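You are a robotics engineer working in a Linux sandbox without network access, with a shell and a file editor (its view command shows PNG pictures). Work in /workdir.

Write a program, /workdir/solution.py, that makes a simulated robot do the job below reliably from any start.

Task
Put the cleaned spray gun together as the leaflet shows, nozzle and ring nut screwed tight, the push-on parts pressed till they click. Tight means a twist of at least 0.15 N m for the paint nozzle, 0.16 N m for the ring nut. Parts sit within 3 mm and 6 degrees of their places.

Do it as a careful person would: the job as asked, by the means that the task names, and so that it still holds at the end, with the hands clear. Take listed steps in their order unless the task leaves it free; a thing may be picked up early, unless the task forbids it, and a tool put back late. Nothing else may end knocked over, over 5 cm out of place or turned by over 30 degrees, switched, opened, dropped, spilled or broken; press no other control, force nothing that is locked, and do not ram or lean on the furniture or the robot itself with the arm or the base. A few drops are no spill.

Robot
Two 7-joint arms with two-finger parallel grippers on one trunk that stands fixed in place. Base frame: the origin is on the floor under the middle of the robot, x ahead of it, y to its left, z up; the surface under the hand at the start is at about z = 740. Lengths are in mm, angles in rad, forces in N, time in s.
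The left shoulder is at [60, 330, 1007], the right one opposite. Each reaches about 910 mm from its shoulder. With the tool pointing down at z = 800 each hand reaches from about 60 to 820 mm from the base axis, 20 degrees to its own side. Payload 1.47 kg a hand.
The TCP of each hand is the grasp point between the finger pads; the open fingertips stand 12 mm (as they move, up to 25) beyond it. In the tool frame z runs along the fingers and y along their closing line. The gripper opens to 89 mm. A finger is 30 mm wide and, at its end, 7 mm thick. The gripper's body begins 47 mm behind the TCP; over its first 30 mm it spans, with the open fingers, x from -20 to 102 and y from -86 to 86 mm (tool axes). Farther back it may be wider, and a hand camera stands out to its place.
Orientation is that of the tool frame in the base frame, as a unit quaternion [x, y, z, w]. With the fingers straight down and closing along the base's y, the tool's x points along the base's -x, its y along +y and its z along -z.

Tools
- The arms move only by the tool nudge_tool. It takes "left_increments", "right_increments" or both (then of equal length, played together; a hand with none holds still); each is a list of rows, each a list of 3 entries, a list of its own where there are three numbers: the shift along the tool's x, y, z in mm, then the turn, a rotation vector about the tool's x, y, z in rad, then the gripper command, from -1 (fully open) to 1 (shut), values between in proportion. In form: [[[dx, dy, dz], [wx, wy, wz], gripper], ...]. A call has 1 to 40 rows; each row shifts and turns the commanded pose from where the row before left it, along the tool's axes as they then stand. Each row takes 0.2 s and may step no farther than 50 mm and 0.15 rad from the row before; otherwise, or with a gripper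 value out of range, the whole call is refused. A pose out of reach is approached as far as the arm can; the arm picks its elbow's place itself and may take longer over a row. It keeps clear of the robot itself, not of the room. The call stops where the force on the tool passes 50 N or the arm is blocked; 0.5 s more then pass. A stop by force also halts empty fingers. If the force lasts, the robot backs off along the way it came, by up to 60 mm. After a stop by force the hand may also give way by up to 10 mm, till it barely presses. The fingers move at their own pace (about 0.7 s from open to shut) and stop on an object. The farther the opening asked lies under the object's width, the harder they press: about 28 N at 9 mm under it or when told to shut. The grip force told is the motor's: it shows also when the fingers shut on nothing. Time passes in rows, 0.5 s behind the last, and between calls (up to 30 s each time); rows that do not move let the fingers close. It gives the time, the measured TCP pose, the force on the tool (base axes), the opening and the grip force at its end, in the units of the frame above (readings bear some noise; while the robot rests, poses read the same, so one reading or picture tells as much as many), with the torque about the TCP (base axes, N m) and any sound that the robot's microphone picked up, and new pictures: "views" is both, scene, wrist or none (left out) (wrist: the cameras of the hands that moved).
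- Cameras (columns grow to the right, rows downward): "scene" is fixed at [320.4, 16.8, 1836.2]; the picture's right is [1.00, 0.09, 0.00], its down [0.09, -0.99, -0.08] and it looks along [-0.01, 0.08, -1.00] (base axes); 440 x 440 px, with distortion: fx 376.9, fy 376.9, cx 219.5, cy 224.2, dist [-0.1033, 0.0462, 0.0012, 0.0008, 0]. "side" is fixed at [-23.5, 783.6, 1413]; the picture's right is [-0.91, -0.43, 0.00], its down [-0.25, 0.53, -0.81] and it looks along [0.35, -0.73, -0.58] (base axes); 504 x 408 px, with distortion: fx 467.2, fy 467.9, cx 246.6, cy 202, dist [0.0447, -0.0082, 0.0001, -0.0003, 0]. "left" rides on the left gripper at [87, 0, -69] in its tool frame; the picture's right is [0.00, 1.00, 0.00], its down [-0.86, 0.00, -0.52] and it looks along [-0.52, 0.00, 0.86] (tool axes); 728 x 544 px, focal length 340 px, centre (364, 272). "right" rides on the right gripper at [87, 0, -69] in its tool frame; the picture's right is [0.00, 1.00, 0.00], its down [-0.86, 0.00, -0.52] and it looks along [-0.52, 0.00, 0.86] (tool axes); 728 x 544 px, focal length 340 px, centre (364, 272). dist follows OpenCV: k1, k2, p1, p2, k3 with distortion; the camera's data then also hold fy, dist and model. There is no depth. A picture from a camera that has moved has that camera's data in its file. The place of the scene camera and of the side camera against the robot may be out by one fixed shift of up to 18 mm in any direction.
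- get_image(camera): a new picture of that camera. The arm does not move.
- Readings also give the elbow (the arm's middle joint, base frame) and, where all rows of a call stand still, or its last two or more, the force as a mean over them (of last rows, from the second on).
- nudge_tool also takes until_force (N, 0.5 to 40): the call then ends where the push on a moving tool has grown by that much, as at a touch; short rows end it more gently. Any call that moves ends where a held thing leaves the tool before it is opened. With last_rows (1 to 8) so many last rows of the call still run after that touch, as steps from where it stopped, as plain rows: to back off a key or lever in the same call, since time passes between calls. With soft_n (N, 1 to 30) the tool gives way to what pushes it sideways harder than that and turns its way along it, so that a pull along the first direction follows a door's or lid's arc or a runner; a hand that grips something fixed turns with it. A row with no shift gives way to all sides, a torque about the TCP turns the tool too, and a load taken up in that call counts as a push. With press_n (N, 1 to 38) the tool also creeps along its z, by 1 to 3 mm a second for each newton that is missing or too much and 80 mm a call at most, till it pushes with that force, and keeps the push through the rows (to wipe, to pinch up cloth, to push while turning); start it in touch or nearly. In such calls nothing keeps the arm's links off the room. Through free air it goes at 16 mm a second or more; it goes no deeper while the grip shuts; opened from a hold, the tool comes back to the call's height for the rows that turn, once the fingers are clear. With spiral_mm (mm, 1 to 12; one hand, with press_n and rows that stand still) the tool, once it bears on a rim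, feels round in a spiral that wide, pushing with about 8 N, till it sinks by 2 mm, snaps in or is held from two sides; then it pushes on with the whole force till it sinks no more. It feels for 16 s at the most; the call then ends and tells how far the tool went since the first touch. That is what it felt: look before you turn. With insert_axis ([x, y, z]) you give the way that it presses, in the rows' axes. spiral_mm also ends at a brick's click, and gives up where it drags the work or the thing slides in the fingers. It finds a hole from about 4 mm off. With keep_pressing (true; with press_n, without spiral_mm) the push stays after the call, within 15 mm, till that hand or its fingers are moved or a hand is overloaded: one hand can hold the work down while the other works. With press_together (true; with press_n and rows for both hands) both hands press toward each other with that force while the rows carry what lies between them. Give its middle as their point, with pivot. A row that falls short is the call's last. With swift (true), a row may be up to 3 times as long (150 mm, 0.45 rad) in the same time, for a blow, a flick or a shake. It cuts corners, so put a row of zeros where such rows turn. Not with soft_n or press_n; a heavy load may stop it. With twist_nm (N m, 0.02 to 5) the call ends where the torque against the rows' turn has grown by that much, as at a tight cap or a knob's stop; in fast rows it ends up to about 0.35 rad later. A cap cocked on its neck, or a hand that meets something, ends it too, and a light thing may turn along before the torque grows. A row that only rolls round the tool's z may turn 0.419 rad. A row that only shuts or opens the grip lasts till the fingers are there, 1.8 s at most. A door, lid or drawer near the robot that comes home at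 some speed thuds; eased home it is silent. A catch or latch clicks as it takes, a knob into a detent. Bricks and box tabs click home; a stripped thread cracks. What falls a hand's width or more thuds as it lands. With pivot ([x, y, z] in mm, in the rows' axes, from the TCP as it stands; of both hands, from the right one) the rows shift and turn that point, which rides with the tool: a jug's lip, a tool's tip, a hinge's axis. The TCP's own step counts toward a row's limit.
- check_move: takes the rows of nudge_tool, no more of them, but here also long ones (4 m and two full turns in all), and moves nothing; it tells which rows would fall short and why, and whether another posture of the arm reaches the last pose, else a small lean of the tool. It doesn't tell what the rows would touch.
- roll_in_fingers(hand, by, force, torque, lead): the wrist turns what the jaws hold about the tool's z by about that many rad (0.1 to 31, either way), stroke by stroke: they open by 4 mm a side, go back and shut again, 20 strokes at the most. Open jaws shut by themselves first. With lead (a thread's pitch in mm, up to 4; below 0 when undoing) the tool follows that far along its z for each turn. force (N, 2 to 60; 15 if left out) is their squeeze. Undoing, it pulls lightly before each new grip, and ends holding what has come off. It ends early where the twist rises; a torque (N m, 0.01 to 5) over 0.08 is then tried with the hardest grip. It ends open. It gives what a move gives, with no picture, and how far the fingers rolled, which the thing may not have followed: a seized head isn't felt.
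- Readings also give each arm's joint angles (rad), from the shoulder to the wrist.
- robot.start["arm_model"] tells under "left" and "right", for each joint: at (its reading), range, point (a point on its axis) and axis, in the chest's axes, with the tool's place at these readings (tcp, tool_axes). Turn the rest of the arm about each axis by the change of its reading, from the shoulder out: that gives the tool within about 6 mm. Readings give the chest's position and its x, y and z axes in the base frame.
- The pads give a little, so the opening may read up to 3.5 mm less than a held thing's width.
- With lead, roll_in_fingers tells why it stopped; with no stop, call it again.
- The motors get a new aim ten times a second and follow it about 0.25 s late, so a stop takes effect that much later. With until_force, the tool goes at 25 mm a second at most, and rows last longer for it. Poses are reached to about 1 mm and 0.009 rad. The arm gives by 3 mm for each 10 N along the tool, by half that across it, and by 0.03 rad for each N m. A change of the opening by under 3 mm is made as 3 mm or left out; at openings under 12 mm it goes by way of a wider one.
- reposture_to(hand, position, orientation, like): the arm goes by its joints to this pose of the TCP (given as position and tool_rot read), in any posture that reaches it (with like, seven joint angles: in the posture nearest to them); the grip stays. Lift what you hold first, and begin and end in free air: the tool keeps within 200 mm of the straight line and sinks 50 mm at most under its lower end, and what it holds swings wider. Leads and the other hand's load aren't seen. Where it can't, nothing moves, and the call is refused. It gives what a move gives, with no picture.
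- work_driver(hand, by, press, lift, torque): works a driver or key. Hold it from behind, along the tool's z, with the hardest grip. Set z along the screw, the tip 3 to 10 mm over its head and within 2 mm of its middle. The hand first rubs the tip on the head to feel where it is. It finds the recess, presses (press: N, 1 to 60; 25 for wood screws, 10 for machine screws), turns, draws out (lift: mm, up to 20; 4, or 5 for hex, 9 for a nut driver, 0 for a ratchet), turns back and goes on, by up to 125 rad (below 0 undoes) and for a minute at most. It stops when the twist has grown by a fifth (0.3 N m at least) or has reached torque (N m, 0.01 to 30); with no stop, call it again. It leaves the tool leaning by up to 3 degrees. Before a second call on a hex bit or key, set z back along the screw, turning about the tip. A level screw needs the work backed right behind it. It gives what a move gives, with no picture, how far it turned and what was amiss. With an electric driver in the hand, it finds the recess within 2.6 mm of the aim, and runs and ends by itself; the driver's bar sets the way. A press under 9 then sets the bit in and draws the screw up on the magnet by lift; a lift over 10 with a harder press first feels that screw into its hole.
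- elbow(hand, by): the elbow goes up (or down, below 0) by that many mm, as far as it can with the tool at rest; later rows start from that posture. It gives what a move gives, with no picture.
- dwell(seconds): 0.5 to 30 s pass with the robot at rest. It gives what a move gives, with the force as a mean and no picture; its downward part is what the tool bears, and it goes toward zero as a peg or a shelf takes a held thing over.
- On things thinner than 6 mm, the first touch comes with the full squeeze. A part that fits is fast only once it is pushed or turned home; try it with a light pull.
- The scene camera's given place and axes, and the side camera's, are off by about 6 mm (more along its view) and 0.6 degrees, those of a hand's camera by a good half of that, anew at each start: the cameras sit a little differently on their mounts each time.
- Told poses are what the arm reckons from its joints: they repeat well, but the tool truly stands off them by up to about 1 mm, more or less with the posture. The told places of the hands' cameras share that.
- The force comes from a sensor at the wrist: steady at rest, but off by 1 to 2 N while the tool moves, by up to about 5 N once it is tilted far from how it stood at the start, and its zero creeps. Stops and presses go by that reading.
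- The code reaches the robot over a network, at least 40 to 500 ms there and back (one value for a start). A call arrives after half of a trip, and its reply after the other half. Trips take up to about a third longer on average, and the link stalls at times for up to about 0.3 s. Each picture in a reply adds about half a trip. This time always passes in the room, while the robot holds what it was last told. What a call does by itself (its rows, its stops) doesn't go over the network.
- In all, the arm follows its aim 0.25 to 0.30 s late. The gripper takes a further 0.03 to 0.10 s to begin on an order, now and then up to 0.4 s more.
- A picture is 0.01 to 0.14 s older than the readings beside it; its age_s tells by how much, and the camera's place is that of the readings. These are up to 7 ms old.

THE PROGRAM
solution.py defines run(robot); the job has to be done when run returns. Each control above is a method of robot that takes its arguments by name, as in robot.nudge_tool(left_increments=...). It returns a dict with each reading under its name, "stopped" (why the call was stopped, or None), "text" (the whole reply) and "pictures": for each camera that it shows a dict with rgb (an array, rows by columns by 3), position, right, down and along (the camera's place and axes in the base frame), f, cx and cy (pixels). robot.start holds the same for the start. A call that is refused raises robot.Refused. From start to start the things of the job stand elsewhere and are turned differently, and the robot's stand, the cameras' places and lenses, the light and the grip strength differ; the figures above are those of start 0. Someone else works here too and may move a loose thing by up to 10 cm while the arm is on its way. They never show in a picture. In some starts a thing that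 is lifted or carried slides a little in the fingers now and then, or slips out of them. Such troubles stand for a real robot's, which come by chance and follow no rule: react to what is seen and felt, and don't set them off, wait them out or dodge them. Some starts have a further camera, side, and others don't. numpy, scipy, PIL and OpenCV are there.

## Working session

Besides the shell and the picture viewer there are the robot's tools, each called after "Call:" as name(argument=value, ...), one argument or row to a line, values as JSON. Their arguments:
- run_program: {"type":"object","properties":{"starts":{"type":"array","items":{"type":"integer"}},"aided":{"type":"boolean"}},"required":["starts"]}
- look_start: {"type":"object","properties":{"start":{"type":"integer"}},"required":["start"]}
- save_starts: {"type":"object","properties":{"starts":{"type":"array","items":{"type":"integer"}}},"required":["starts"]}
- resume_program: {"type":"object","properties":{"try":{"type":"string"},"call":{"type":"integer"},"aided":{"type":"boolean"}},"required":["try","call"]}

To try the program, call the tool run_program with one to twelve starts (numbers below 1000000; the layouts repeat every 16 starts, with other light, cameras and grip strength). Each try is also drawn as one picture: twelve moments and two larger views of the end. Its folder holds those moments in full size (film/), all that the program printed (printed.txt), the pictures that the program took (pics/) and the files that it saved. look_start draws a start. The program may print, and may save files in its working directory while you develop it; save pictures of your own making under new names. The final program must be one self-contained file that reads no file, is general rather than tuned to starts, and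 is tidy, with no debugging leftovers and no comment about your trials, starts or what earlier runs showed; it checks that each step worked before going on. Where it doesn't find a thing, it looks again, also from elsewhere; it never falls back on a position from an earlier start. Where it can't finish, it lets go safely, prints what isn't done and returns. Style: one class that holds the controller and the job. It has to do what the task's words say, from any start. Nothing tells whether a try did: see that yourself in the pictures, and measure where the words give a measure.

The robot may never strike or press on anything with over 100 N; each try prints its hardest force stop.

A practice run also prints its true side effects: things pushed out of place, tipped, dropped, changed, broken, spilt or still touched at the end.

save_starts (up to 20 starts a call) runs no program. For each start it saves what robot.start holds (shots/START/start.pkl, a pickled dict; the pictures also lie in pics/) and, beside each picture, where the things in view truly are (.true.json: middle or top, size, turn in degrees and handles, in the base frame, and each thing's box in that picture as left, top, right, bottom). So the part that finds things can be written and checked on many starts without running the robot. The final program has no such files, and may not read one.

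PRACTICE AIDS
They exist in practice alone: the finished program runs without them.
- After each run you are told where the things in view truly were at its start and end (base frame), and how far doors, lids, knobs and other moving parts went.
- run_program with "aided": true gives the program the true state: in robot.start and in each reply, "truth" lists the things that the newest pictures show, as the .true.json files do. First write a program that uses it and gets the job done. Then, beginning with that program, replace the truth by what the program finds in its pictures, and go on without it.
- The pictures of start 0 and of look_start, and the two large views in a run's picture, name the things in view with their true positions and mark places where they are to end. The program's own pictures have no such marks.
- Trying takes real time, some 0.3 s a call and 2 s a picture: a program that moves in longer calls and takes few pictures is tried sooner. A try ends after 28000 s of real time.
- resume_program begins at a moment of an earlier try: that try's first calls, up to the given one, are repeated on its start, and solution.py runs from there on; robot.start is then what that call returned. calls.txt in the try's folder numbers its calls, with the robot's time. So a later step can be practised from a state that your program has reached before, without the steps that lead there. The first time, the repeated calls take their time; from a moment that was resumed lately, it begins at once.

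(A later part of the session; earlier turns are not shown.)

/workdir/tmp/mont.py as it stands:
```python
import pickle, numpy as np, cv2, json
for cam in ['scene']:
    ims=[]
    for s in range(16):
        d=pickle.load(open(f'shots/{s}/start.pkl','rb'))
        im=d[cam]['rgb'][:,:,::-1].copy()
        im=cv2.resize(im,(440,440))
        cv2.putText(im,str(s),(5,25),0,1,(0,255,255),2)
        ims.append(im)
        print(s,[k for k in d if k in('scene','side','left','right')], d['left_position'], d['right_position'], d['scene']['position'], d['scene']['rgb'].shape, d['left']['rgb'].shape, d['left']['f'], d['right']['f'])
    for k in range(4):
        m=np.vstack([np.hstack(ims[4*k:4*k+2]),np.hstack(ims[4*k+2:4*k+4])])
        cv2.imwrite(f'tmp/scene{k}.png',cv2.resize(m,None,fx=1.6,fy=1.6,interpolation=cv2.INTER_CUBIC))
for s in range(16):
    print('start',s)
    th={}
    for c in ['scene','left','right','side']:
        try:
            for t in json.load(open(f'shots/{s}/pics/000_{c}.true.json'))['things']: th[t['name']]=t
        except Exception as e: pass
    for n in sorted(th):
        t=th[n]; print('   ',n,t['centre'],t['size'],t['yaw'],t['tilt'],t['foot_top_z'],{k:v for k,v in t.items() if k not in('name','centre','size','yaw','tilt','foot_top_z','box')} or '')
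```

```bash
cd /workdir; python3 -c "
import pickle
for s in range(3):
  d=pickle.load(open(f'shots/{s}/start.pkl','rb'))
  print(d.keys()); print(d['pictures'].keys())
"; sed -i "s/d=pickle.load(open(f'shots\/{s}\/start.pkl','rb'))/d=pickle.load(open(f'shots\/{s}\/start.pkl','rb')); d.update(d['pictures'])/" tmp/mont.py; python3 tmp/mont.py
```

```text
dict_keys(['stopped', 'text', 'time', 'left_position', 'left_tool_rot', 'left_contact_force', 'left_ft_torque', 'left_grip_width', 'left_grasp_force', 'left_joint angles', 'left_elbow', 'right_position', 'right_tool_rot', 'right_contact_force', 'right_ft_torque', 'right_grip_width', 'right_grasp_force', 'right_joint angles', 'right_elbow', 'chest position', 'chest axes', 'pictures', 'arm_model'])
dict_keys(['scene', 'right', 'left', 'side'])
dict_keys(['stopped', 'text', 'time', 'left_position', 'left_tool_rot', 'left_contact_force', 'left_ft_torque', 'left_grip_width', 'left_grasp_force', 'left_joint angles', 'left_elbow', 'right_position', 'right_tool_rot', 'right_contact_force', 'right_ft_torque', 'right_grip_width', 'right_grasp_force', 'right_joint angles', 'right_elbow', 'chest position', 'chest axes', 'pictures', 'arm_model'])
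dict_keys(['scene', 'right', 'left', 'side'])
dict_keys(['stopped', 'text', 'time', 'left_position', 'left_tool_rot', 'left_contact_force', 'left_ft_torque', 'left_grip_width', 'left_grasp_force', 'left_joint angles', 'left_elbow', 'right_position', 'right_tool_rot', 'right_contact_force', 'right_ft_torque', 'right_grip_width', 'right_grasp_force', 'right_joint angles', 'right_elbow', 'chest position', 'chest axes', 'pictures', 'arm_model'])
dict_keys(['scene', 'right', 'left', 'side'])
0 ['scene', 'right', 'left', 'side'] [464.9, 378.1, 1088.4] [521.9, -81.9, 1061.1] [ 320.4   16.8 1836.2] (440, 440, 3) (544, 728, 3) 340.5 340.5
1 ['scene', 'right', 'left', 'side'] [357.8, 158.2, 1106.0] [359.7, -154.8, 1111.3] [ 186.5  200.6 1813.2] (440, 440, 3) (544, 728, 3) 340.5 340.5
2 ['scene', 'right', 'left', 'side'] [373.0, 382.1, 1082.8] [391.1, 12.1, 1114.9] [-4.0000e-01  2.6350e+02  2.1003e+03] (440, 440, 3) (544, 728, 3) 340.5 340.5
3 ['scene', 'right', 'left', 'side'] [406.7, 220.9, 1061.5] [366.5, -137.7, 1109.3] [1.3460e+02 1.5000e+00 1.7623e+03] (440, 440, 3) (544, 728, 3) 340.5 340.5
4 ['scene', 'right', 'left', 'side'] [371.3, 276.6, 1137.6] [460.3, -46.9, 1126.9] [ 723.1  169.4 1743.2] (440, 440, 3) (544, 728, 3) 340.5 340.5
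5 ['scene', 'right', 'left', 'side'] [443.5, 132.4, 1045.5] [427.8, -178.1, 1045.1] [ 265.  -167.5 2161.6] (440, 440, 3) (544, 728, 3) 340.5 340.5
6 ['scene', 'right', 'left', 'side'] [489.2, 15.7, 1043.0] [344.1, -372.3, 1144.6] [  92.9  -34.8 2123.3] (440, 440, 3) (544, 728, 3) 340.5 340.5
7 ['scene', 'right', 'left', 'side'] [382.9, 260.4, 1078.6] [482.1, -90.8, 1069.8] [ 573.   160.2 1797.3] (440, 440, 3) (544, 728, 3) 340.5 340.5
8 ['scene', 'right', 'left', 'side'] [388.3, 50.7, 1096.9] [388.7, -250.6, 1067.6] [  58.1 -134.1 2065.7] (440, 440, 3) (544, 728, 3) 340.5 340.5
9 ['scene', 'right', 'left', 'side'] [424.5, 185.6, 1057.9] [380.7, -92.7, 1068.9] [ 520.6  116.9 1776. ] (440, 440, 3) (544, 728, 3) 340.5 340.5
10 ['scene', 'right', 'left', 'side'] [251.2, 681.9, 1138.7] [386.1, -67.4, 1061.9] [ 310.7  333.4 1864.1] (440, 440, 3) (544, 728, 3) 340.5 340.5
11 ['scene', 'right', 'left', 'side'] [467.6, 407.9, 1078.7] [390.6, -25.6, 1073.1] [ 185.2  273.5 1797.6] (440, 440, 3) (544, 728, 3) 340.5 340.5
12 ['scene', 'right', 'left', 'side'] [417.2, 199.9, 1067.2] [428.5, -176.3, 1043.3] [ 309.2 -159.  1756.7] (440, 440, 3) (544, 728, 3) 340.5 340.5
13 ['scene', 'right', 'left', 'side'] [362.1, 150.2, 1102.6] [380.1, -92.5, 1065.8] [ 630.  -177.4 1770.3] (440, 440, 3) (544, 728, 3) 340.5 340.5
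14 ['scene', 'right', 'left', 'side'] [319.4, 226.1, 1148.0] [385.9, -66.4, 1123.0] [ 670.8   73.8 2166. ] (440, 440, 3) (544, 728, 3) 340.5 340.5
15 ['scene', 'right', 'left', 'side'] [356.2, 294.7, 1107.4] [446.4, -121.9, 1046.6] [ 749.4   55.1 1748. ] (440, 440, 3) (544, 728, 3) 340.5 340.5
start 0
    air baffle [651.0, 241.0, 746.0] [41.0, 41.0, 12.0] 82.0 0 [740.0, 752.0] 
    air cap [312.0, 114.0, 761.0] [41.0, 40.0, 42.0] 6.0 0 [740.0, 782.0] 
    air filter [223.0, 258.0, 761.0] [24.0, 24.0, 42.0] 179.0 0 [740.0, 782.0] 
    cup gasket [473.0, -217.0, 775.0] [58.0, 58.0, 5.0] 180.0 90 [743.0, 806.0] 
    fan knob [498.0, 116.0, 748.0] [24.0, 24.0, 17.0] 22.0 0 [740.0, 757.0] 
    filter cover [351.0, 188.0, 756.0] [38.0, 38.0, 21.0] 57.0 0 [746.0, 767.0] 
    flow cup [460.0, 560.0, 781.0] [58.0, 58.0, 66.0] -90.0 0 [748.0, 814.0] 
    leaflet [711.0, -35.0, 873.0] [420.0, 193.0, 265.0] -83.0 0 [740.0, 1005.0] 
    nozzle seal [275.0, 340.0, 757.0] [32.0, 30.0, 4.0] -90.0 0 [755.0, 759.0] 
    paint nozzle [212.0, 66.0, 754.0] [30.0, 29.0, 42.0] -100.0 90 [740.0, 769.0] 
    paint sieve [360.0, 560.0, 762.0] [58.0, 58.0, 28.0] -90.0 0 [748.0, 776.0] 
    ring nut [474.0, 201.0, 760.0] [54.0, 54.0, 29.0] -40.0 0 [746.0, 775.0] 
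    suction tube [364.0, -210.0, 763.0] [10.0, 10.0, 100.0] 0.0 90 [757.0, 769.0] 
    tube strainer [281.0, -214.0, 764.0] [21.0, 21.0, 28.0] 180.0 90 [753.0, 776.0] 
    valve spring [444.0, 301.0, 764.0] [13.0, 13.0, 36.0] 54.0 0 [746.0, 782.0] 
    valve stem [375.0, 466.0, 766.0] [13.0, 13.0, 51.0] -78.0 0 [740.0, 791.0] 
start 1
    air baffle [445.0, -49.0, 746.0] [41.0, 41.0, 12.0] 46.0 0 [740.0, 752.0] 
    air cap [361.0, 406.0, 761.0] [41.0, 40.0, 42.0] -173.0 0 [740.0, 782.0] 
    air filter [548.0, 212.0, 767.0] [24.0, 24.0, 42.0] 101.0 0 [746.0, 788.0] 
    cup gasket [573.0, -267.0, 775.0] [58.0, 58.0, 5.0] 180.0 90 [743.0, 806.0] 
    fan knob [310.0, 213.0, 748.0] [24.0, 24.0, 17.0] 143.0 0 [740.0, 757.0] 
    filter cover [427.0, 59.0, 750.0] [38.0, 38.0, 21.0] 19.0 0 [740.0, 761.0] 
    nozzle seal [375.0, 290.0, 757.0] [32.0, 30.0, 4.0] -90.0 0 [755.0, 759.0] 
    paint nozzle [567.0, -153.0, 751.0] [30.0, 29.0, 42.0] 104.0 109 [725.0, 777.0] 
    ring nut [411.0, -143.0, 754.0] [54.0, 54.0, 29.0] -165.0 0 [740.0, 769.0] 
    suction tube [464.0, -260.0, 763.0] [10.0, 10.0, 100.0] 0.0 90 [757.0, 769.0] 
    tube strainer [381.0, -264.0, 764.0] [21.0, 21.0, 28.0] 180.0 90 [753.0, 776.0] 
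    valve spring [595.0, 234.0, 764.0] [13.0, 13.0, 36.0] -30.0 0 [746.0, 782.0] 
    valve stem [660.0, 14.0, 766.0] [13.0, 13.0, 51.0] 148.0 0 [740.0, 791.0] 
start 2
    air baffle [433.0, 331.0, 752.0] [41.0, 41.0, 12.0] 30.0 0 [746.0, 758.0] 
    air cap [228.0, 292.0, 765.0] [41.0, 40.0, 42.0] -99.0 12 [739.0, 790.0] 
    air filter [483.0, 227.0, 761.0] [24.0, 24.0, 42.0] -6.0 0 [740.0, 782.0] 
    bubble level [280.0, 660.0, 759.0] [22.0, 22.0, 21.0] -90.0 0 [749.0, 770.0] 
    cup gasket [473.0, -117.0, 775.0] [58.0, 58.0, 5.0] -180.0 90 [743.0, 806.0] 
    fan knob [512.0, 25.0, 748.0] [24.0, 24.0, 17.0] 36.0 0 [740.0, 757.0] 
    filter cover [259.0, 116.0, 750.0] [38.0, 38.0, 21.0] 126.0 0 [740.0, 761.0] 
    flow cup [460.0, 660.0, 781.0] [58.0, 58.0, 66.0] -90.0 0 [748.0, 814.0] 
    nozzle seal [275.0, 440.0, 757.0] [32.0, 30.0, 4.0] -90.0 0 [755.0, 759.0] 
    paint nozzle [557.0, 232.0, 754.0] [30.0, 29.0, 42.0] 166.0 90 [740.0, 769.0] 
    paint sieve [360.0, 660.0, 762.0] [58.0, 58.0, 28.0] -90.0 0 [748.0, 776.0] 
    ring nut [515.0, 141.0, 754.0] [54.0, 54.0, 29.0] 62.0 0 [740.0, 769.0] 
    suction tube [364.0, -110.0, 763.0] [10.0, 10.0, 100.0] 0.0 90 [757.0, 769.0] 
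    tube strainer [281.0, -114.0, 764.0] [21.0, 21.0, 28.0] 180.0 90 [753.0, 776.0] 
    valve spring [291.0, 503.0, 758.0] [13.0, 13.0, 36.0] 127.0 0 [740.0, 776.0] 
    valve stem [368.0, 521.0, 766.0] [13.0, 13.0, 51.0] -156.0 0 [740.0, 791.0] 
start 3
    air baffle [362.0, 13.0, 746.0] [41.0, 41.0, 12.0] -118.0 0 [740.0, 752.0] 
    air cap [646.0, 278.0, 761.0] [41.0, 40.0, 42.0] 146.0 0 [740.0, 782.0] 
    air filter [561.0, 201.0, 767.0] [24.0, 24.0, 42.0] 96.0 0 [746.0, 788.0] 
    bubble level [330.0, 460.0, 759.0] [22.0, 22.0, 21.0] -90.0 0 [749.0, 770.0] 
    cup gasket [523.0, -317.0, 775.0] [58.0, 58.0, 5.0] -180.0 90 [743.0, 806.0] 
    fan knob [534.0, -13.0, 748.0] [24.0, 24.0, 17.0] 62.0 0 [740.0, 757.0] 
    filter cover [331.0, 357.0, 750.0] [38.0, 38.0, 21.0] 12.0 0 [740.0, 761.0] 
    flow cup [510.0, 460.0, 781.0] [58.0, 58.0, 66.0] -90.0 0 [748.0, 814.0] 
    nozzle seal [325.0, 240.0, 757.0] [32.0, 30.0, 4.0] -90.0 0 [755.0, 759.0] 
    paint nozzle [514.0, 323.0, 754.0] [30.0, 29.0, 42.0] 43.0 90 [740.0, 769.0] 
    paint sieve [410.0, 460.0, 762.0] [58.0, 58.0, 28.0] -90.0 0 [748.0, 776.0] 
    ring nut [420.0, 153.0, 760.0] [54.0, 54.0, 29.0] -85.0 0 [746.0, 775.0] 
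    suction tube [414.0, -310.0, 763.0] [10.0, 10.0, 100.0] 0.0 90 [757.0, 769.0] 
    tube strainer [331.0, -314.0, 764.0] [21.0, 21.0, 28.0] 180.0 90 [753.0, 776.0] 
    valve spring [473.0, 211.0, 764.0] [13.0, 13.0, 36.0] 81.0 0 [746.0, 782.0] 
    valve stem [476.0, 99.0, 772.0] [13.0, 13.0, 51.0] 140.0 0 [746.0, 797.0] 
start 4
    air baffle [595.0, 197.0, 746.0] [41.0, 41.0, 12.0] 97.0 0 [740.0, 752.0] 
    air cap [483.0, 345.0, 767.0] [41.0, 40.0, 42.0] -69.0 0 [746.0, 788.0] 
    air filter [552.0, 264.0, 767.0] [24.0, 24.0, 42.0] -45.0 0 [746.0, 788.0] 
    cup gasket [573.0, -167.0, 775.0] [58.0, 58.0, 5.0] 180.0 90 [743.0, 806.0] 
    fan knob [344.0, 317.0, 754.0] [24.0, 24.0, 17.0] 26.0 0 [746.0, 763.0] 
    filter cover [611.0, 398.0, 756.0] [38.0, 38.0, 21.0] -106.0 0 [746.0, 767.0] 
    nozzle seal [375.0, 390.0, 757.0] [32.0, 30.0, 4.0] -90.0 0 [755.0, 759.0] 
    paint nozzle [629.0, 466.0, 754.0] [30.0, 29.0, 42.0] 59.0 90 [740.0, 769.0] 
    ring nut [412.0, 140.0, 754.0] [54.0, 54.0, 29.0] -171.0 0 [740.0, 769.0] 
    suction tube [464.0, -160.0, 763.0] [10.0, 10.0, 100.0] 0.0 90 [757.0, 769.0] 
    tube strainer [381.0, -164.0, 764.0] [21.0, 21.0, 28.0] 180.0 90 [753.0, 776.0] 
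    valve spring [595.0, 60.0, 758.0] [13.0, 13.0, 36.0] -148.0 0 [740.0, 776.0] 
    valve stem [485.0, 501.0, 766.0] [13.0, 13.0, 51.0] -6.0 0 [740.0, 791.0] 
start 5
    air baffle [347.0, 16.0, 746.0] [41.0, 41.0, 12.0] -17.0 0 [740.0, 752.0] 
    air cap [319.0, -85.0, 761.0] [41.0, 40.0, 42.0] 138.0 0 [740.0, 782.0] 
    air filter [268.0, 5.0, 761.0] [24.0, 24.0, 42.0] -103.0 0 [740.0, 782.0] 
    cup gasket [473.0, -317.0, 775.0] [58.0, 58.0, 5.0] -180.0 90 [743.0, 806.0] 
    fan knob [313.0, 143.0, 754.0] [24.0, 24.0, 17.0] -61.0 0 [746.0, 763.0] 
    filter cover [630.0, 263.0, 750.0] [38.0, 38.0, 21.0] 102.0 0 [740.0, 761.0] 
    flow cup [460.0, 460.0, 781.0] [58.0, 58.0, 66.0] -90.0 0 [748.0, 814.0] 
    leaflet [727.0, -85.0, 873.0] [420.0, 193.0, 265.0] -76.0 0 [740.0, 1005.0] 
    nozzle seal [275.0, 240.0, 757.0] [32.0, 30.0, 4.0] -90.0 0 [755.0, 759.0] 
    paint nozzle [325.0, -175.0, 754.0] [30.0, 29.0, 42.0] 62.0 90 [740.0, 769.0] 
    paint sieve [360.0, 460.0, 762.0] [58.0, 58.0, 28.0] -90.0 0 [748.0, 776.0] 
    ring nut [472.0, 169.0, 760.0] [54.0, 54.0, 29.0] -173.0 0 [746.0, 775.0] 
    suction tube [364.0, -310.0, 763.0] [10.0, 10.0, 100.0] 0.0 90 [757.0, 769.0] 
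    tube strainer [281.0, -314.0, 764.0] [21.0, 21.0, 28.0] 180.0 90 [753.0, 776.0] 
    valve spring [581.0, 214.0, 758.0] [13.0, 13.0, 36.0] -71.0 0 [740.0, 776.0] 
    valve stem [524.0, -15.0, 766.0] [13.0, 13.0, 51.0] -122.0 0 [740.0, 791.0] 
start 6
    air baffle [318.0, -187.0, 746.0] [41.0, 41.0, 12.0] 49.0 0 [740.0, 752.0] 
    air cap [441.0, 367.0, 761.0] [41.0, 40.0, 42.0] -64.0 0 [740.0, 782.0] 
    air filter [502.0, 360.0, 761.0] [24.0, 24.0, 42.0] 32.0 0 [740.0, 782.0] 
    cup gasket [523.0, -317.0, 775.0] [58.0, 58.0, 5.0] 180.0 90 [743.0, 806.0] 
    fan knob [577.0, -111.0, 748.0] [24.0, 24.0, 17.0] 148.0 0 [740.0, 757.0] 
    filter cover [544.0, 219.0, 756.0] [38.0, 38.0, 21.0] -144.0 0 [746.0, 767.0] 
    leaflet [768.0, -66.0, 873.0] [420.0, 193.0, 265.0] -102.0 0 [740.0, 1005.0] 
    nozzle seal [325.0, 240.0, 757.0] [32.0, 30.0, 4.0] -90.0 0 [755.0, 759.0] 
    paint nozzle [406.0, -147.0, 754.0] [30.0, 29.0, 42.0] -1.0 90 [740.0, 769.0] 
    ring nut [452.0, 179.0, 760.0] [54.0, 54.0, 29.0] -75.0 0 [746.0, 775.0] 
    suction tube [414.0, -310.0, 763.0] [10.0, 10.0, 100.0] 0.0 90 [757.0, 769.0] 
    tube strainer [331.0, -314.0, 764.0] [21.0, 21.0, 28.0] 180.0 90 [753.0, 776.0] 
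    valve spring [300.0, -90.0, 758.0] [13.0, 13.0, 36.0] -157.0 0 [740.0, 776.0] 
    valve stem [401.0, -61.0, 766.0] [13.0, 13.0, 51.0] -92.0 0 [740.0, 791.0] 
start 7
    air baffle [561.0, 419.0, 752.0] [41.0, 41.0, 12.0] 58.0 0 [746.0, 758.0] 
    air cap [530.0, 344.0, 767.0] [41.0, 40.0, 42.0] -26.0 0 [746.0, 788.0] 
    air filter [633.0, 424.0, 761.0] [24.0, 24.0, 42.0] 70.0 0 [740.0, 782.0] 
    cup gasket [523.0, -167.0, 775.0] [58.0, 58.0, 5.0] -180.0 90 [743.0, 806.0] 
    fan knob [405.0, 34.0, 748.0] [24.0, 24.0, 17.0] 120.0 0 [740.0, 757.0] 
    filter cover [381.0, 284.0, 756.0] [38.0, 38.0, 21.0] -179.0 0 [746.0, 767.0] 
    leaflet [749.0, 70.0, 873.0] [420.0, 193.0, 265.0] -87.0 0 [740.0, 1005.0] 
    nozzle seal [325.0, 390.0, 757.0] [32.0, 30.0, 4.0] -90.0 0 [755.0, 759.0] 
    paint nozzle [383.0, 179.0, 754.0] [30.0, 29.0, 42.0] 69.0 90 [740.0, 769.0] 
    ring nut [550.0, 219.0, 760.0] [54.0, 54.0, 29.0] 51.0 12 [738.0, 781.0] 
    suction tube [414.0, -160.0, 763.0] [10.0, 10.0, 100.0] 0.0 90 [757.0, 769.0] 
    tube strainer [331.0, -164.0, 764.0] [21.0, 21.0, 28.0] 180.0 90 [753.0, 776.0] 
    valve spring [313.0, -39.0, 758.0] [13.0, 13.0, 36.0] 94.0 0 [740.0, 776.0] 
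    valve stem [353.0, 118.0, 766.0] [13.0, 13.0, 51.0] 123.0 0 [740.0, 791.0] 
start 8
    air baffle [587.0, -146.0, 746.0] [41.0, 41.0, 12.0] -77.0 0 [740.0, 752.0] 
    air cap [545.0, 60.0, 764.0] [41.0, 40.0, 42.0] -161.0 11 [739.0, 790.0] 
    air filter [484.0, 138.0, 767.0] [24.0, 24.0, 42.0] 109.0 0 [746.0, 788.0] 
    cup gasket [523.0, -317.0, 775.0] [58.0, 58.0, 5.0] -180.0 90 [743.0, 806.0] 
    fan knob [442.0, 83.0, 754.0] [24.0, 24.0, 17.0] -131.0 0 [746.0, 763.0] 
    filter cover [302.0, -52.0, 750.0] [38.0, 38.0, 21.0] 131.0 0 [740.0, 761.0] 
    nozzle seal [325.0, 240.0, 757.0] [32.0, 30.0, 4.0] -90.0 0 [755.0, 759.0] 
    paint nozzle [412.0, -196.0, 751.0] [30.0, 29.0, 42.0] -7.0 109 [731.0, 772.0] 
    ring nut [343.0, 300.0, 758.0] [54.0, 54.0, 29.0] -93.0 8 [740.0, 776.0] 
    suction tube [414.0, -310.0, 763.0] [10.0, 10.0, 100.0] 0.0 90 [757.0, 769.0] 
    tube strainer [331.0, -314.0, 764.0] [21.0, 21.0, 28.0] 180.0 90 [753.0, 776.0] 
    valve spring [419.0, -8.0, 758.0] [13.0, 13.0, 36.0] 63.0 0 [740.0, 776.0] 
    valve stem [355.0, -138.0, 766.0] [13.0, 13.0, 51.0] 42.0 0 [740.0, 791.0] 
start 9
    air baffle [542.0, 62.0, 746.0] [41.0, 41.0, 12.0] 50.0 0 [740.0, 752.0] 
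    air cap [637.0, 383.0, 761.0] [41.0, 40.0, 42.0] 12.0 0 [740.0, 782.0] 
    air filter [520.0, 240.0, 767.0] [24.0, 24.0, 42.0] -146.0 0 [746.0, 788.0] 
    cup gasket [523.0, -217.0, 775.0] [58.0, 58.0, 5.0] -180.0 90 [743.0, 806.0] 
    fan knob [396.0, 111.0, 748.0] [24.0, 24.0, 17.0] 83.0 0 [740.0, 757.0] 
    filter cover [541.0, 372.0, 756.0] [38.0, 38.0, 21.0] 30.0 0 [746.0, 767.0] 
    leaflet [758.0, 27.0, 873.0] [420.0, 193.0, 265.0] -80.0 0 [740.0, 1005.0] 
    nozzle seal [325.0, 340.0, 757.0] [32.0, 30.0, 4.0] -90.0 0 [755.0, 759.0] 
    paint nozzle [376.0, 11.0, 754.0] [30.0, 29.0, 42.0] 36.0 90 [740.0, 769.0] 
    ring nut [300.0, 154.0, 758.0] [54.0, 54.0, 29.0] 66.0 7 [739.0, 777.0] 
    suction tube [414.0, -210.0, 763.0] [10.0, 10.0, 100.0] 0.0 90 [757.0, 769.0] 
    tube strainer [331.0, -214.0, 764.0] [21.0, 21.0, 28.0] 180.0 90 [753.0, 776.0] 
    valve spring [417.0, 201.0, 764.0] [13.0, 13.0, 36.0] -35.0 0 [746.0, 782.0] 
    valve stem [346.0, 454.0, 766.0] [13.0, 13.0, 51.0] -158.0 0 [740.0, 791.0] 
start 10
    air baffle [222.0, 110.0, 746.0] [41.0, 41.0, 12.0] -76.0 0 [740.0, 752.0] 
    air cap [317.0, 494.0, 761.0] [41.0, 40.0, 42.0] -125.0 0 [740.0, 782.0] 
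    air filter [307.0, 342.0, 767.0] [24.0, 24.0, 42.0] 2.0 0 [746.0, 788.0] 
    bubble level [280.0, 610.0, 759.0] [22.0, 22.0, 21.0] -90.0 0 [749.0, 770.0] 
    cup gasket [473.0, -167.0, 775.0] [58.0, 58.0, 5.0] 180.0 90 [743.0, 806.0] 
    fan knob [493.0, 435.0, 753.0] [24.0, 24.0, 17.0] 99.0 27 [739.0, 767.0] 
    filter cover [475.0, 288.0, 756.0] [38.0, 38.0, 21.0] 96.0 0 [746.0, 767.0] 
    leaflet [671.0, 86.0, 873.0] [420.0, 193.0, 265.0] -90.0 0 [740.0, 1005.0] 
    nozzle seal [275.0, 390.0, 757.0] [32.0, 30.0, 4.0] -90.0 0 [755.0, 759.0] 
    paint nozzle [350.0, 292.0, 760.0] [30.0, 29.0, 42.0] 102.0 90 [746.0, 775.0] 
    ring nut [292.0, 31.0, 754.0] [54.0, 54.0, 29.0] 86.0 0 [740.0, 769.0] 
    stopwatch [280.0, 755.0, 749.0] [44.0, 60.0, 18.0] -102.0 0 [740.0, 758.0] 
    suction tube [364.0, -160.0, 763.0] [10.0, 10.0, 100.0] 0.0 90 [757.0, 769.0] 
    tube strainer [281.0, -164.0, 764.0] [21.0, 21.0, 28.0] 180.0 90 [753.0, 776.0] 
    valve spring [298.0, -62.0, 758.0] [13.0, 13.0, 36.0] 77.0 0 [740.0, 776.0] 
    valve stem [426.0, 537.0, 766.0] [13.0, 13.0, 51.0] 46.0 0 [740.0, 791.0] 
start 11
    air baffle [314.0, 490.0, 746.0] [41.0, 41.0, 12.0] -53.0 0 [740.0, 752.0] 
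    air cap [391.0, 68.0, 761.0] [41.0, 40.0, 42.0] 166.0 0 [740.0, 782.0] 
    air filter [281.0, 148.0, 761.0] [24.0, 24.0, 42.0] -4.0 0 [740.0, 782.0] 
    bubble level [330.0, 610.0, 759.0] [22.0, 22.0, 21.0] -90.0 0 [749.0, 770.0] 
    cup gasket [523.0, -167.0, 775.0] [58.0, 58.0, 5.0] -180.0 90 [743.0, 806.0] 
    fan knob [690.0, 357.0, 748.0] [24.0, 24.0, 17.0] 43.0 0 [740.0, 757.0] 
    filter cover [322.0, 76.0, 750.0] [38.0, 38.0, 21.0] -165.0 0 [740.0, 761.0] 
    flow cup [510.0, 610.0, 781.0] [58.0, 58.0, 66.0] -90.0 0 [748.0, 814.0] 
    nozzle seal [325.0, 390.0, 757.0] [32.0, 30.0, 4.0] -90.0 0 [755.0, 759.0] 
    paint nozzle [289.0, -16.0, 754.0] [30.0, 29.0, 42.0] 30.0 90 [740.0, 769.0] 
    paint sieve [410.0, 610.0, 762.0] [58.0, 58.0, 28.0] -90.0 0 [748.0, 776.0] 
    ring nut [590.0, 93.0, 754.0] [54.0, 54.0, 29.0] -82.0 0 [740.0, 769.0] 
    suction tube [414.0, -160.0, 763.0] [10.0, 10.0, 100.0] 0.0 90 [757.0, 769.0] 
    tube strainer [331.0, -164.0, 764.0] [21.0, 21.0, 28.0] 180.0 90 [753.0, 776.0] 
    valve spring [358.0, -42.0, 758.0] [13.0, 13.0, 36.0] -110.0 0 [740.0, 776.0] 
    valve stem [319.0, 127.0, 766.0] [13.0, 13.0, 51.0] 50.0 0 [740.0, 791.0] 
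start 12
    air baffle [361.0, 43.0, 746.0] [41.0, 41.0, 12.0] -71.0 0 [740.0, 752.0] 
    air cap [325.0, 202.0, 764.0] [41.0, 40.0, 42.0] -145.0 11 [739.0, 790.0] 
    air filter [598.0, 267.0, 767.0] [24.0, 24.0, 42.0] 152.0 0 [746.0, 788.0] 
    bubble level [380.0, 510.0, 759.0] [22.0, 22.0, 21.0] -90.0 0 [749.0, 770.0] 
    cup gasket [573.0, -267.0, 775.0] [58.0, 58.0, 5.0] -180.0 90 [743.0, 806.0] 
    fan knob [540.0, 335.0, 753.0] [24.0, 24.0, 17.0] 152.0 27 [738.0, 768.0] 
    filter cover [593.0, 51.0, 750.0] [38.0, 38.0, 21.0] -95.0 0 [740.0, 761.0] 
    flow cup [560.0, 510.0, 781.0] [58.0, 58.0, 66.0] -90.0 0 [748.0, 814.0] 
    nozzle seal [375.0, 290.0, 757.0] [32.0, 30.0, 4.0] -90.0 0 [755.0, 759.0] 
    paint nozzle [504.0, 226.0, 760.0] [30.0, 29.0, 42.0] 10.0 90 [746.0, 775.0] 
    paint sieve [460.0, 510.0, 762.0] [58.0, 58.0, 28.0] -90.0 0 [748.0, 776.0] 
    ring nut [439.0, 391.0, 754.0] [54.0, 54.0, 29.0] -2.0 0 [740.0, 769.0] 
    suction tube [464.0, -260.0, 763.0] [10.0, 10.0, 100.0] 0.0 90 [757.0, 769.0] 
    tube strainer [381.0, -264.0, 764.0] [21.0, 21.0, 28.0] 180.0 90 [753.0, 776.0] 
    valve spring [412.0, -32.0, 758.0] [13.0, 13.0, 36.0] 69.0 0 [740.0, 776.0] 
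    valve stem [435.0, 62.0, 766.0] [13.0, 13.0, 51.0] -165.0 0 [740.0, 791.0] 
start 13
    air baffle [573.0, 206.0, 752.0] [41.0, 41.0, 12.0] -97.0 0 [746.0, 758.0] 
    air cap [590.0, 320.0, 767.0] [41.0, 40.0, 42.0] 75.0 0 [746.0, 788.0] 
    air filter [356.0, 62.0, 761.0] [24.0, 24.0, 42.0] 177.0 0 [740.0, 782.0] 
    cup gasket [573.0, -267.0, 775.0] [58.0, 58.0, 5.0] 180.0 90 [743.0, 806.0] 
    fan knob [772.0, 231.0, 748.0] [24.0, 24.0, 17.0] -132.0 0 [740.0, 757.0] 
    filter cover [549.0, 407.0, 750.0] [38.0, 38.0, 21.0] 77.0 0 [740.0, 761.0] 
    nozzle seal [375.0, 290.0, 757.0] [32.0, 30.0, 4.0] -90.0 0 [755.0, 759.0] 
    paint nozzle [602.0, 28.0, 754.0] [30.0, 29.0, 42.0] 14.0 90 [740.0, 769.0] 
    ring nut [364.0, 409.0, 754.0] [54.0, 54.0, 29.0] -154.0 0 [740.0, 769.0] 
    suction tube [464.0, -260.0, 763.0] [10.0, 10.0, 100.0] 0.0 90 [757.0, 769.0] 
    tube strainer [381.0, -264.0, 764.0] [21.0, 21.0, 28.0] 180.0 90 [753.0, 776.0] 
    valve spring [394.0, 66.0, 758.0] [13.0, 13.0, 36.0] -105.0 0 [740.0, 776.0] 
    valve stem [462.0, 69.0, 766.0] [13.0, 13.0, 51.0] 151.0 0 [740.0, 791.0] 
start 14
    air baffle [325.0, 171.0, 751.0] [41.0, 41.0, 12.0] -90.0 15 [740.0, 762.0] 
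    air cap [474.0, 252.0, 767.0] [41.0, 40.0, 42.0] 39.0 0 [746.0, 788.0] 
    air filter [409.0, 110.0, 761.0] [24.0, 24.0, 42.0] 37.0 0 [740.0, 782.0] 
    cup gasket [523.0, -217.0, 775.0] [58.0, 58.0, 5.0] 180.0 90 [743.0, 806.0] 
    fan knob [699.0, 367.0, 748.0] [24.0, 24.0, 17.0] -89.0 0 [740.0, 757.0] 
    filter cover [511.0, 406.0, 750.0] [38.0, 38.0, 21.0] 107.0 0 [740.0, 761.0] 
    nozzle seal [325.0, 340.0, 757.0] [32.0, 30.0, 4.0] -90.0 0 [755.0, 759.0] 
    paint nozzle [556.0, -24.0, 754.0] [30.0, 29.0, 42.0] -107.0 90 [740.0, 769.0] 
    ring nut [390.0, -72.0, 754.0] [54.0, 54.0, 29.0] -81.0 0 [740.0, 769.0] 
    suction tube [414.0, -210.0, 763.0] [10.0, 10.0, 100.0] 0.0 90 [757.0, 769.0] 
    tube strainer [331.0, -214.0, 764.0] [21.0, 21.0, 28.0] 180.0 90 [753.0, 776.0] 
    valve spring [282.0, 26.0, 758.0] [13.0, 13.0, 36.0] -120.0 0 [740.0, 776.0] 
    valve stem [430.0, 430.0, 766.0] [13.0, 13.0, 51.0] -133.0 0 [740.0, 791.0] 
start 15
    air baffle [607.0, 290.0, 752.0] [41.0, 41.0, 12.0] -87.0 0 [746.0, 758.0] 
    air cap [340.0, 133.0, 761.0] [41.0, 40.0, 42.0] 147.0 0 [740.0, 782.0] 
    air filter [418.0, 312.0, 767.0] [24.0, 24.0, 42.0] 172.0 0 [746.0, 788.0] 
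    cup gasket [573.0, -167.0, 775.0] [58.0, 58.0, 5.0] -180.0 90 [743.0, 806.0] 
    fan knob [605.0, -42.0, 748.0] [24.0, 24.0, 17.0] -40.0 0 [740.0, 757.0] 
    filter cover [476.0, 497.0, 750.0] [38.0, 38.0, 21.0] 6.0 0 [740.0, 761.0] 
    nozzle seal [375.0, 390.0, 757.0] [32.0, 30.0, 4.0] -90.0 0 [755.0, 759.0] 
    paint nozzle [536.0, 366.0, 760.0] [30.0, 29.0, 42.0] 129.0 90 [746.0, 775.0] 
    ring nut [430.0, 24.0, 754.0] [54.0, 54.0, 29.0] 120.0 0 [740.0, 769.0] 
    suction tube [464.0, -160.0, 763.0] [10.0, 10.0, 100.0] 0.0 90 [757.0, 769.0] 
    tube strainer [381.0, -164.0, 764.0] [21.0, 21.0, 28.0] 180.0 90 [753.0, 776.0] 
    valve spring [639.0, 154.0, 758.0] [13.0, 13.0, 36.0] 144.0 0 [740.0, 776.0] 
    valve stem [443.0, 259.0, 772.0] [13.0, 13.0, 51.0] -7.0 0 [746.0, 797.0] 
```

View /workdir/tmp/scene0.png

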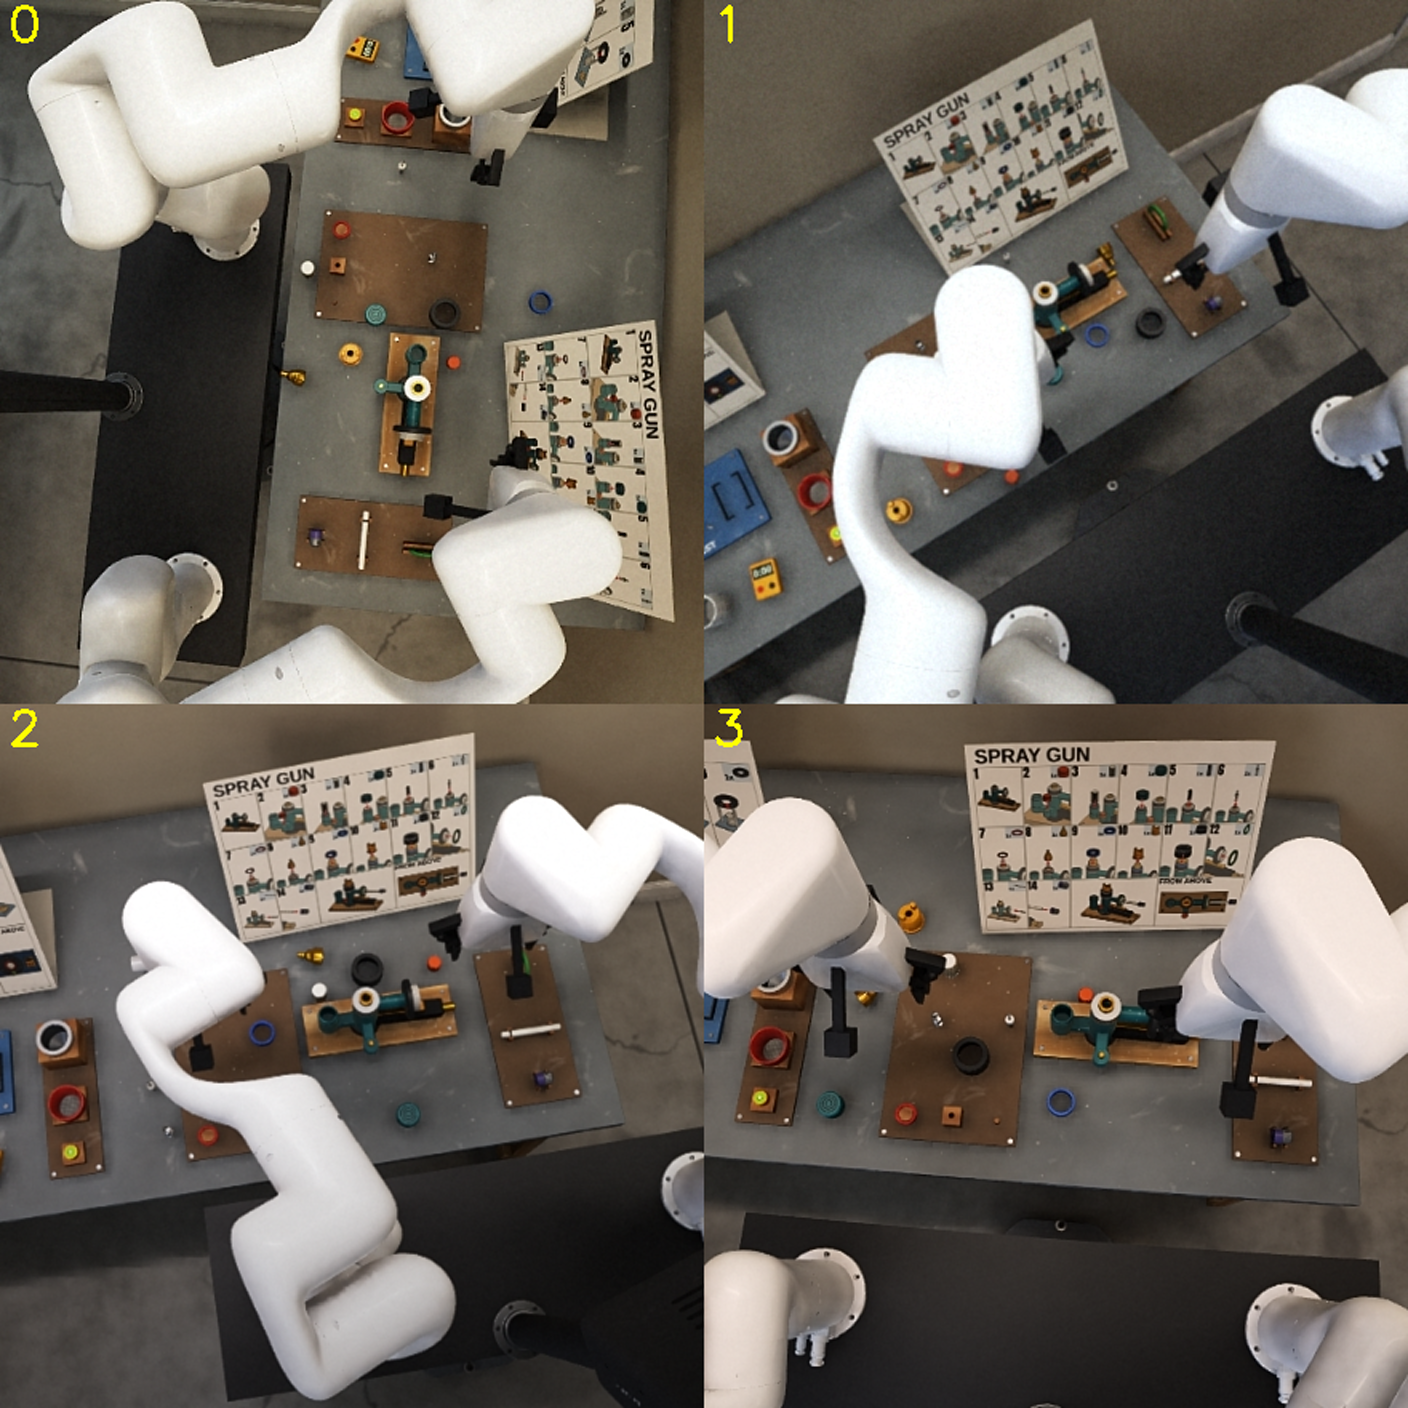

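View /workdir/tmp/scene1.png

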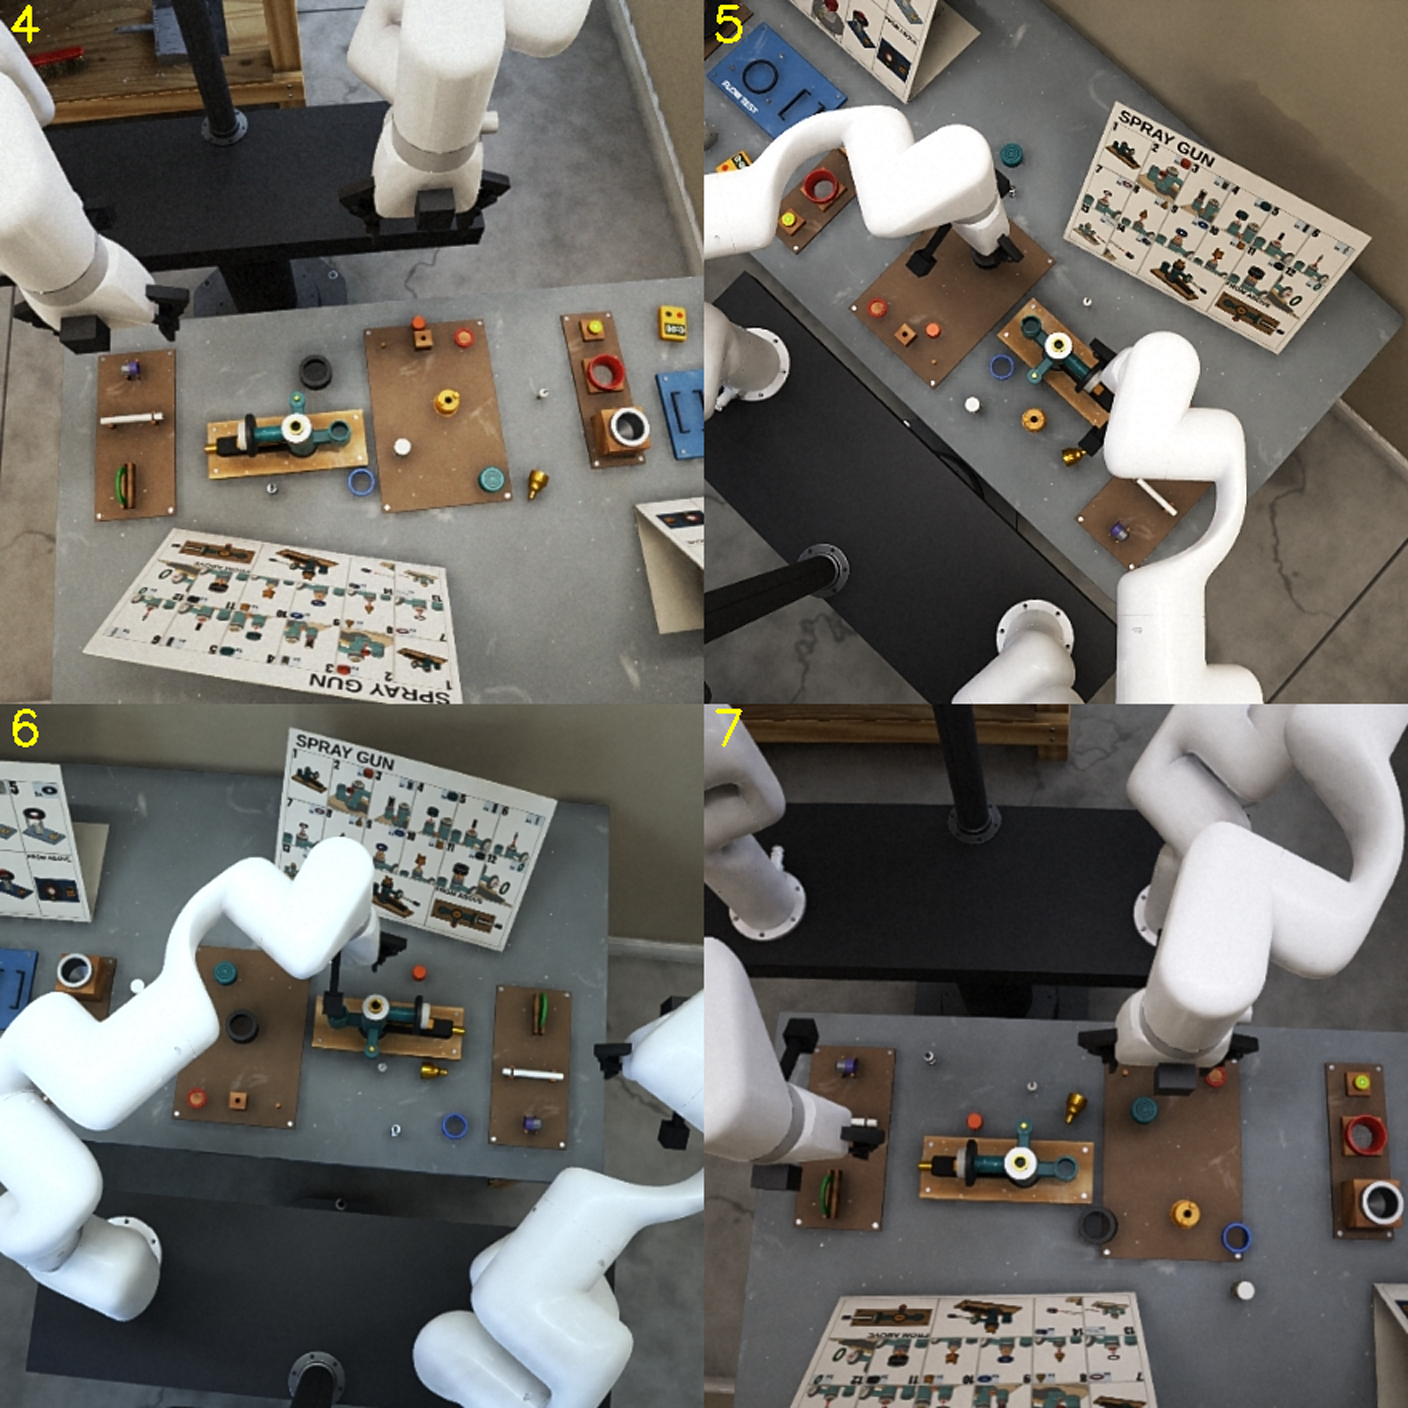

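```bash
cd /workdir; cat > solution.py <<'EOF'
import numpy as np, os, sys, cv2, time
from scipy.spatial.transform import Rotation as Rot
DOWN=np.array([[-1.,0,0],[0,1,0],[0,0,-1]])
class J:
    def __init__(s,r):
        s.r=r; s.last=r.start; s.g={'left':-1,'right':-1}
    def pose(s,h):
        return np.array(s.last[h+'_position']),Rot.from_quat(s.last[h+'_tool_rot']).as_matrix()
    def go(s,h,p,R,step=45,**k):
        p0,R0=s.pose(h); p=np.array(p,float)
        w=Rot.from_matrix(R0.T@R).as_rotvec()
        n=int(max(1,np.ceil(np.linalg.norm(p-p0)/step),np.ceil(np.linalg.norm(w)/0.14)))
        rows=[];Rc=R0
        for i in range(n):
            rows.append([(Rc.T@(p-p0)/n).tolist(),(w/n).tolist(),s.g[h]]); Rc=Rc@Rot.from_rotvec(w/n).as_matrix()
        s.last=s.r.nudge_tool(**{h+'_increments':rows},**k)
        p1,R1=s.pose(h)
        print('go',h,p.round(1),'err',(p1-p).round(1),Rot.from_matrix(R1@R.T).as_rotvec().round(3),s.last['stopped'],s.last['time'])
    def look(s,h,target,along,dist,right=(0,1,0)):
        a=np.array(along,float);a/=np.linalg.norm(a)
        r=np.array(right,float); r-=a*(r@a); r/=np.linalg.norm(r)
        d=np.cross(a,r)
        C=np.array([r,d,a]).T
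        Ct=np.array([[0,1,0],[-0.856,0,-0.517],[-0.517,0,0.856]]).T
        R=C@Ct.T
        c=np.array(target)-a*dist
        s.go(h,c-R@np.array([87,0,-69]),R)
        return s.r.get_image(camera=h)
def run(robot):
    print(os.getcwd(),os.listdir('.'),os.path.exists('/workdir/tmp'),sys.version, os.cpu_count())
    print([a for a in dir(robot) if not a.startswith('_')])
    j=J(robot)
    y=np.radians(7)
    Rz=Rot.from_rotvec([0,0,y]).as_matrix()
    c=np.array([711,-35,873.])
    n=Rz@np.array([0.83,0,-0.55]); up=Rz@np.array([0.55,0,0.83]); rt=Rz@np.array([0,1,0.])
    c=c-Rz@np.array([10,0,0])
    j.go('right',[420,-82,1061],DOWN)
    print(j.last['text'])
    j.look('right',c+up*30,n,300,rt)
    for v in (90,10,-50):
        for u in (130,0,-130):
            j.look('right',c+up*v+rt*u,n,175,rt)
    j.go('right',[450,-50,1000],DOWN)
    j.go('right',[403,20,950],DOWN)
    robot.get_image(camera='right')
EOF
```

```text
(no output)
```

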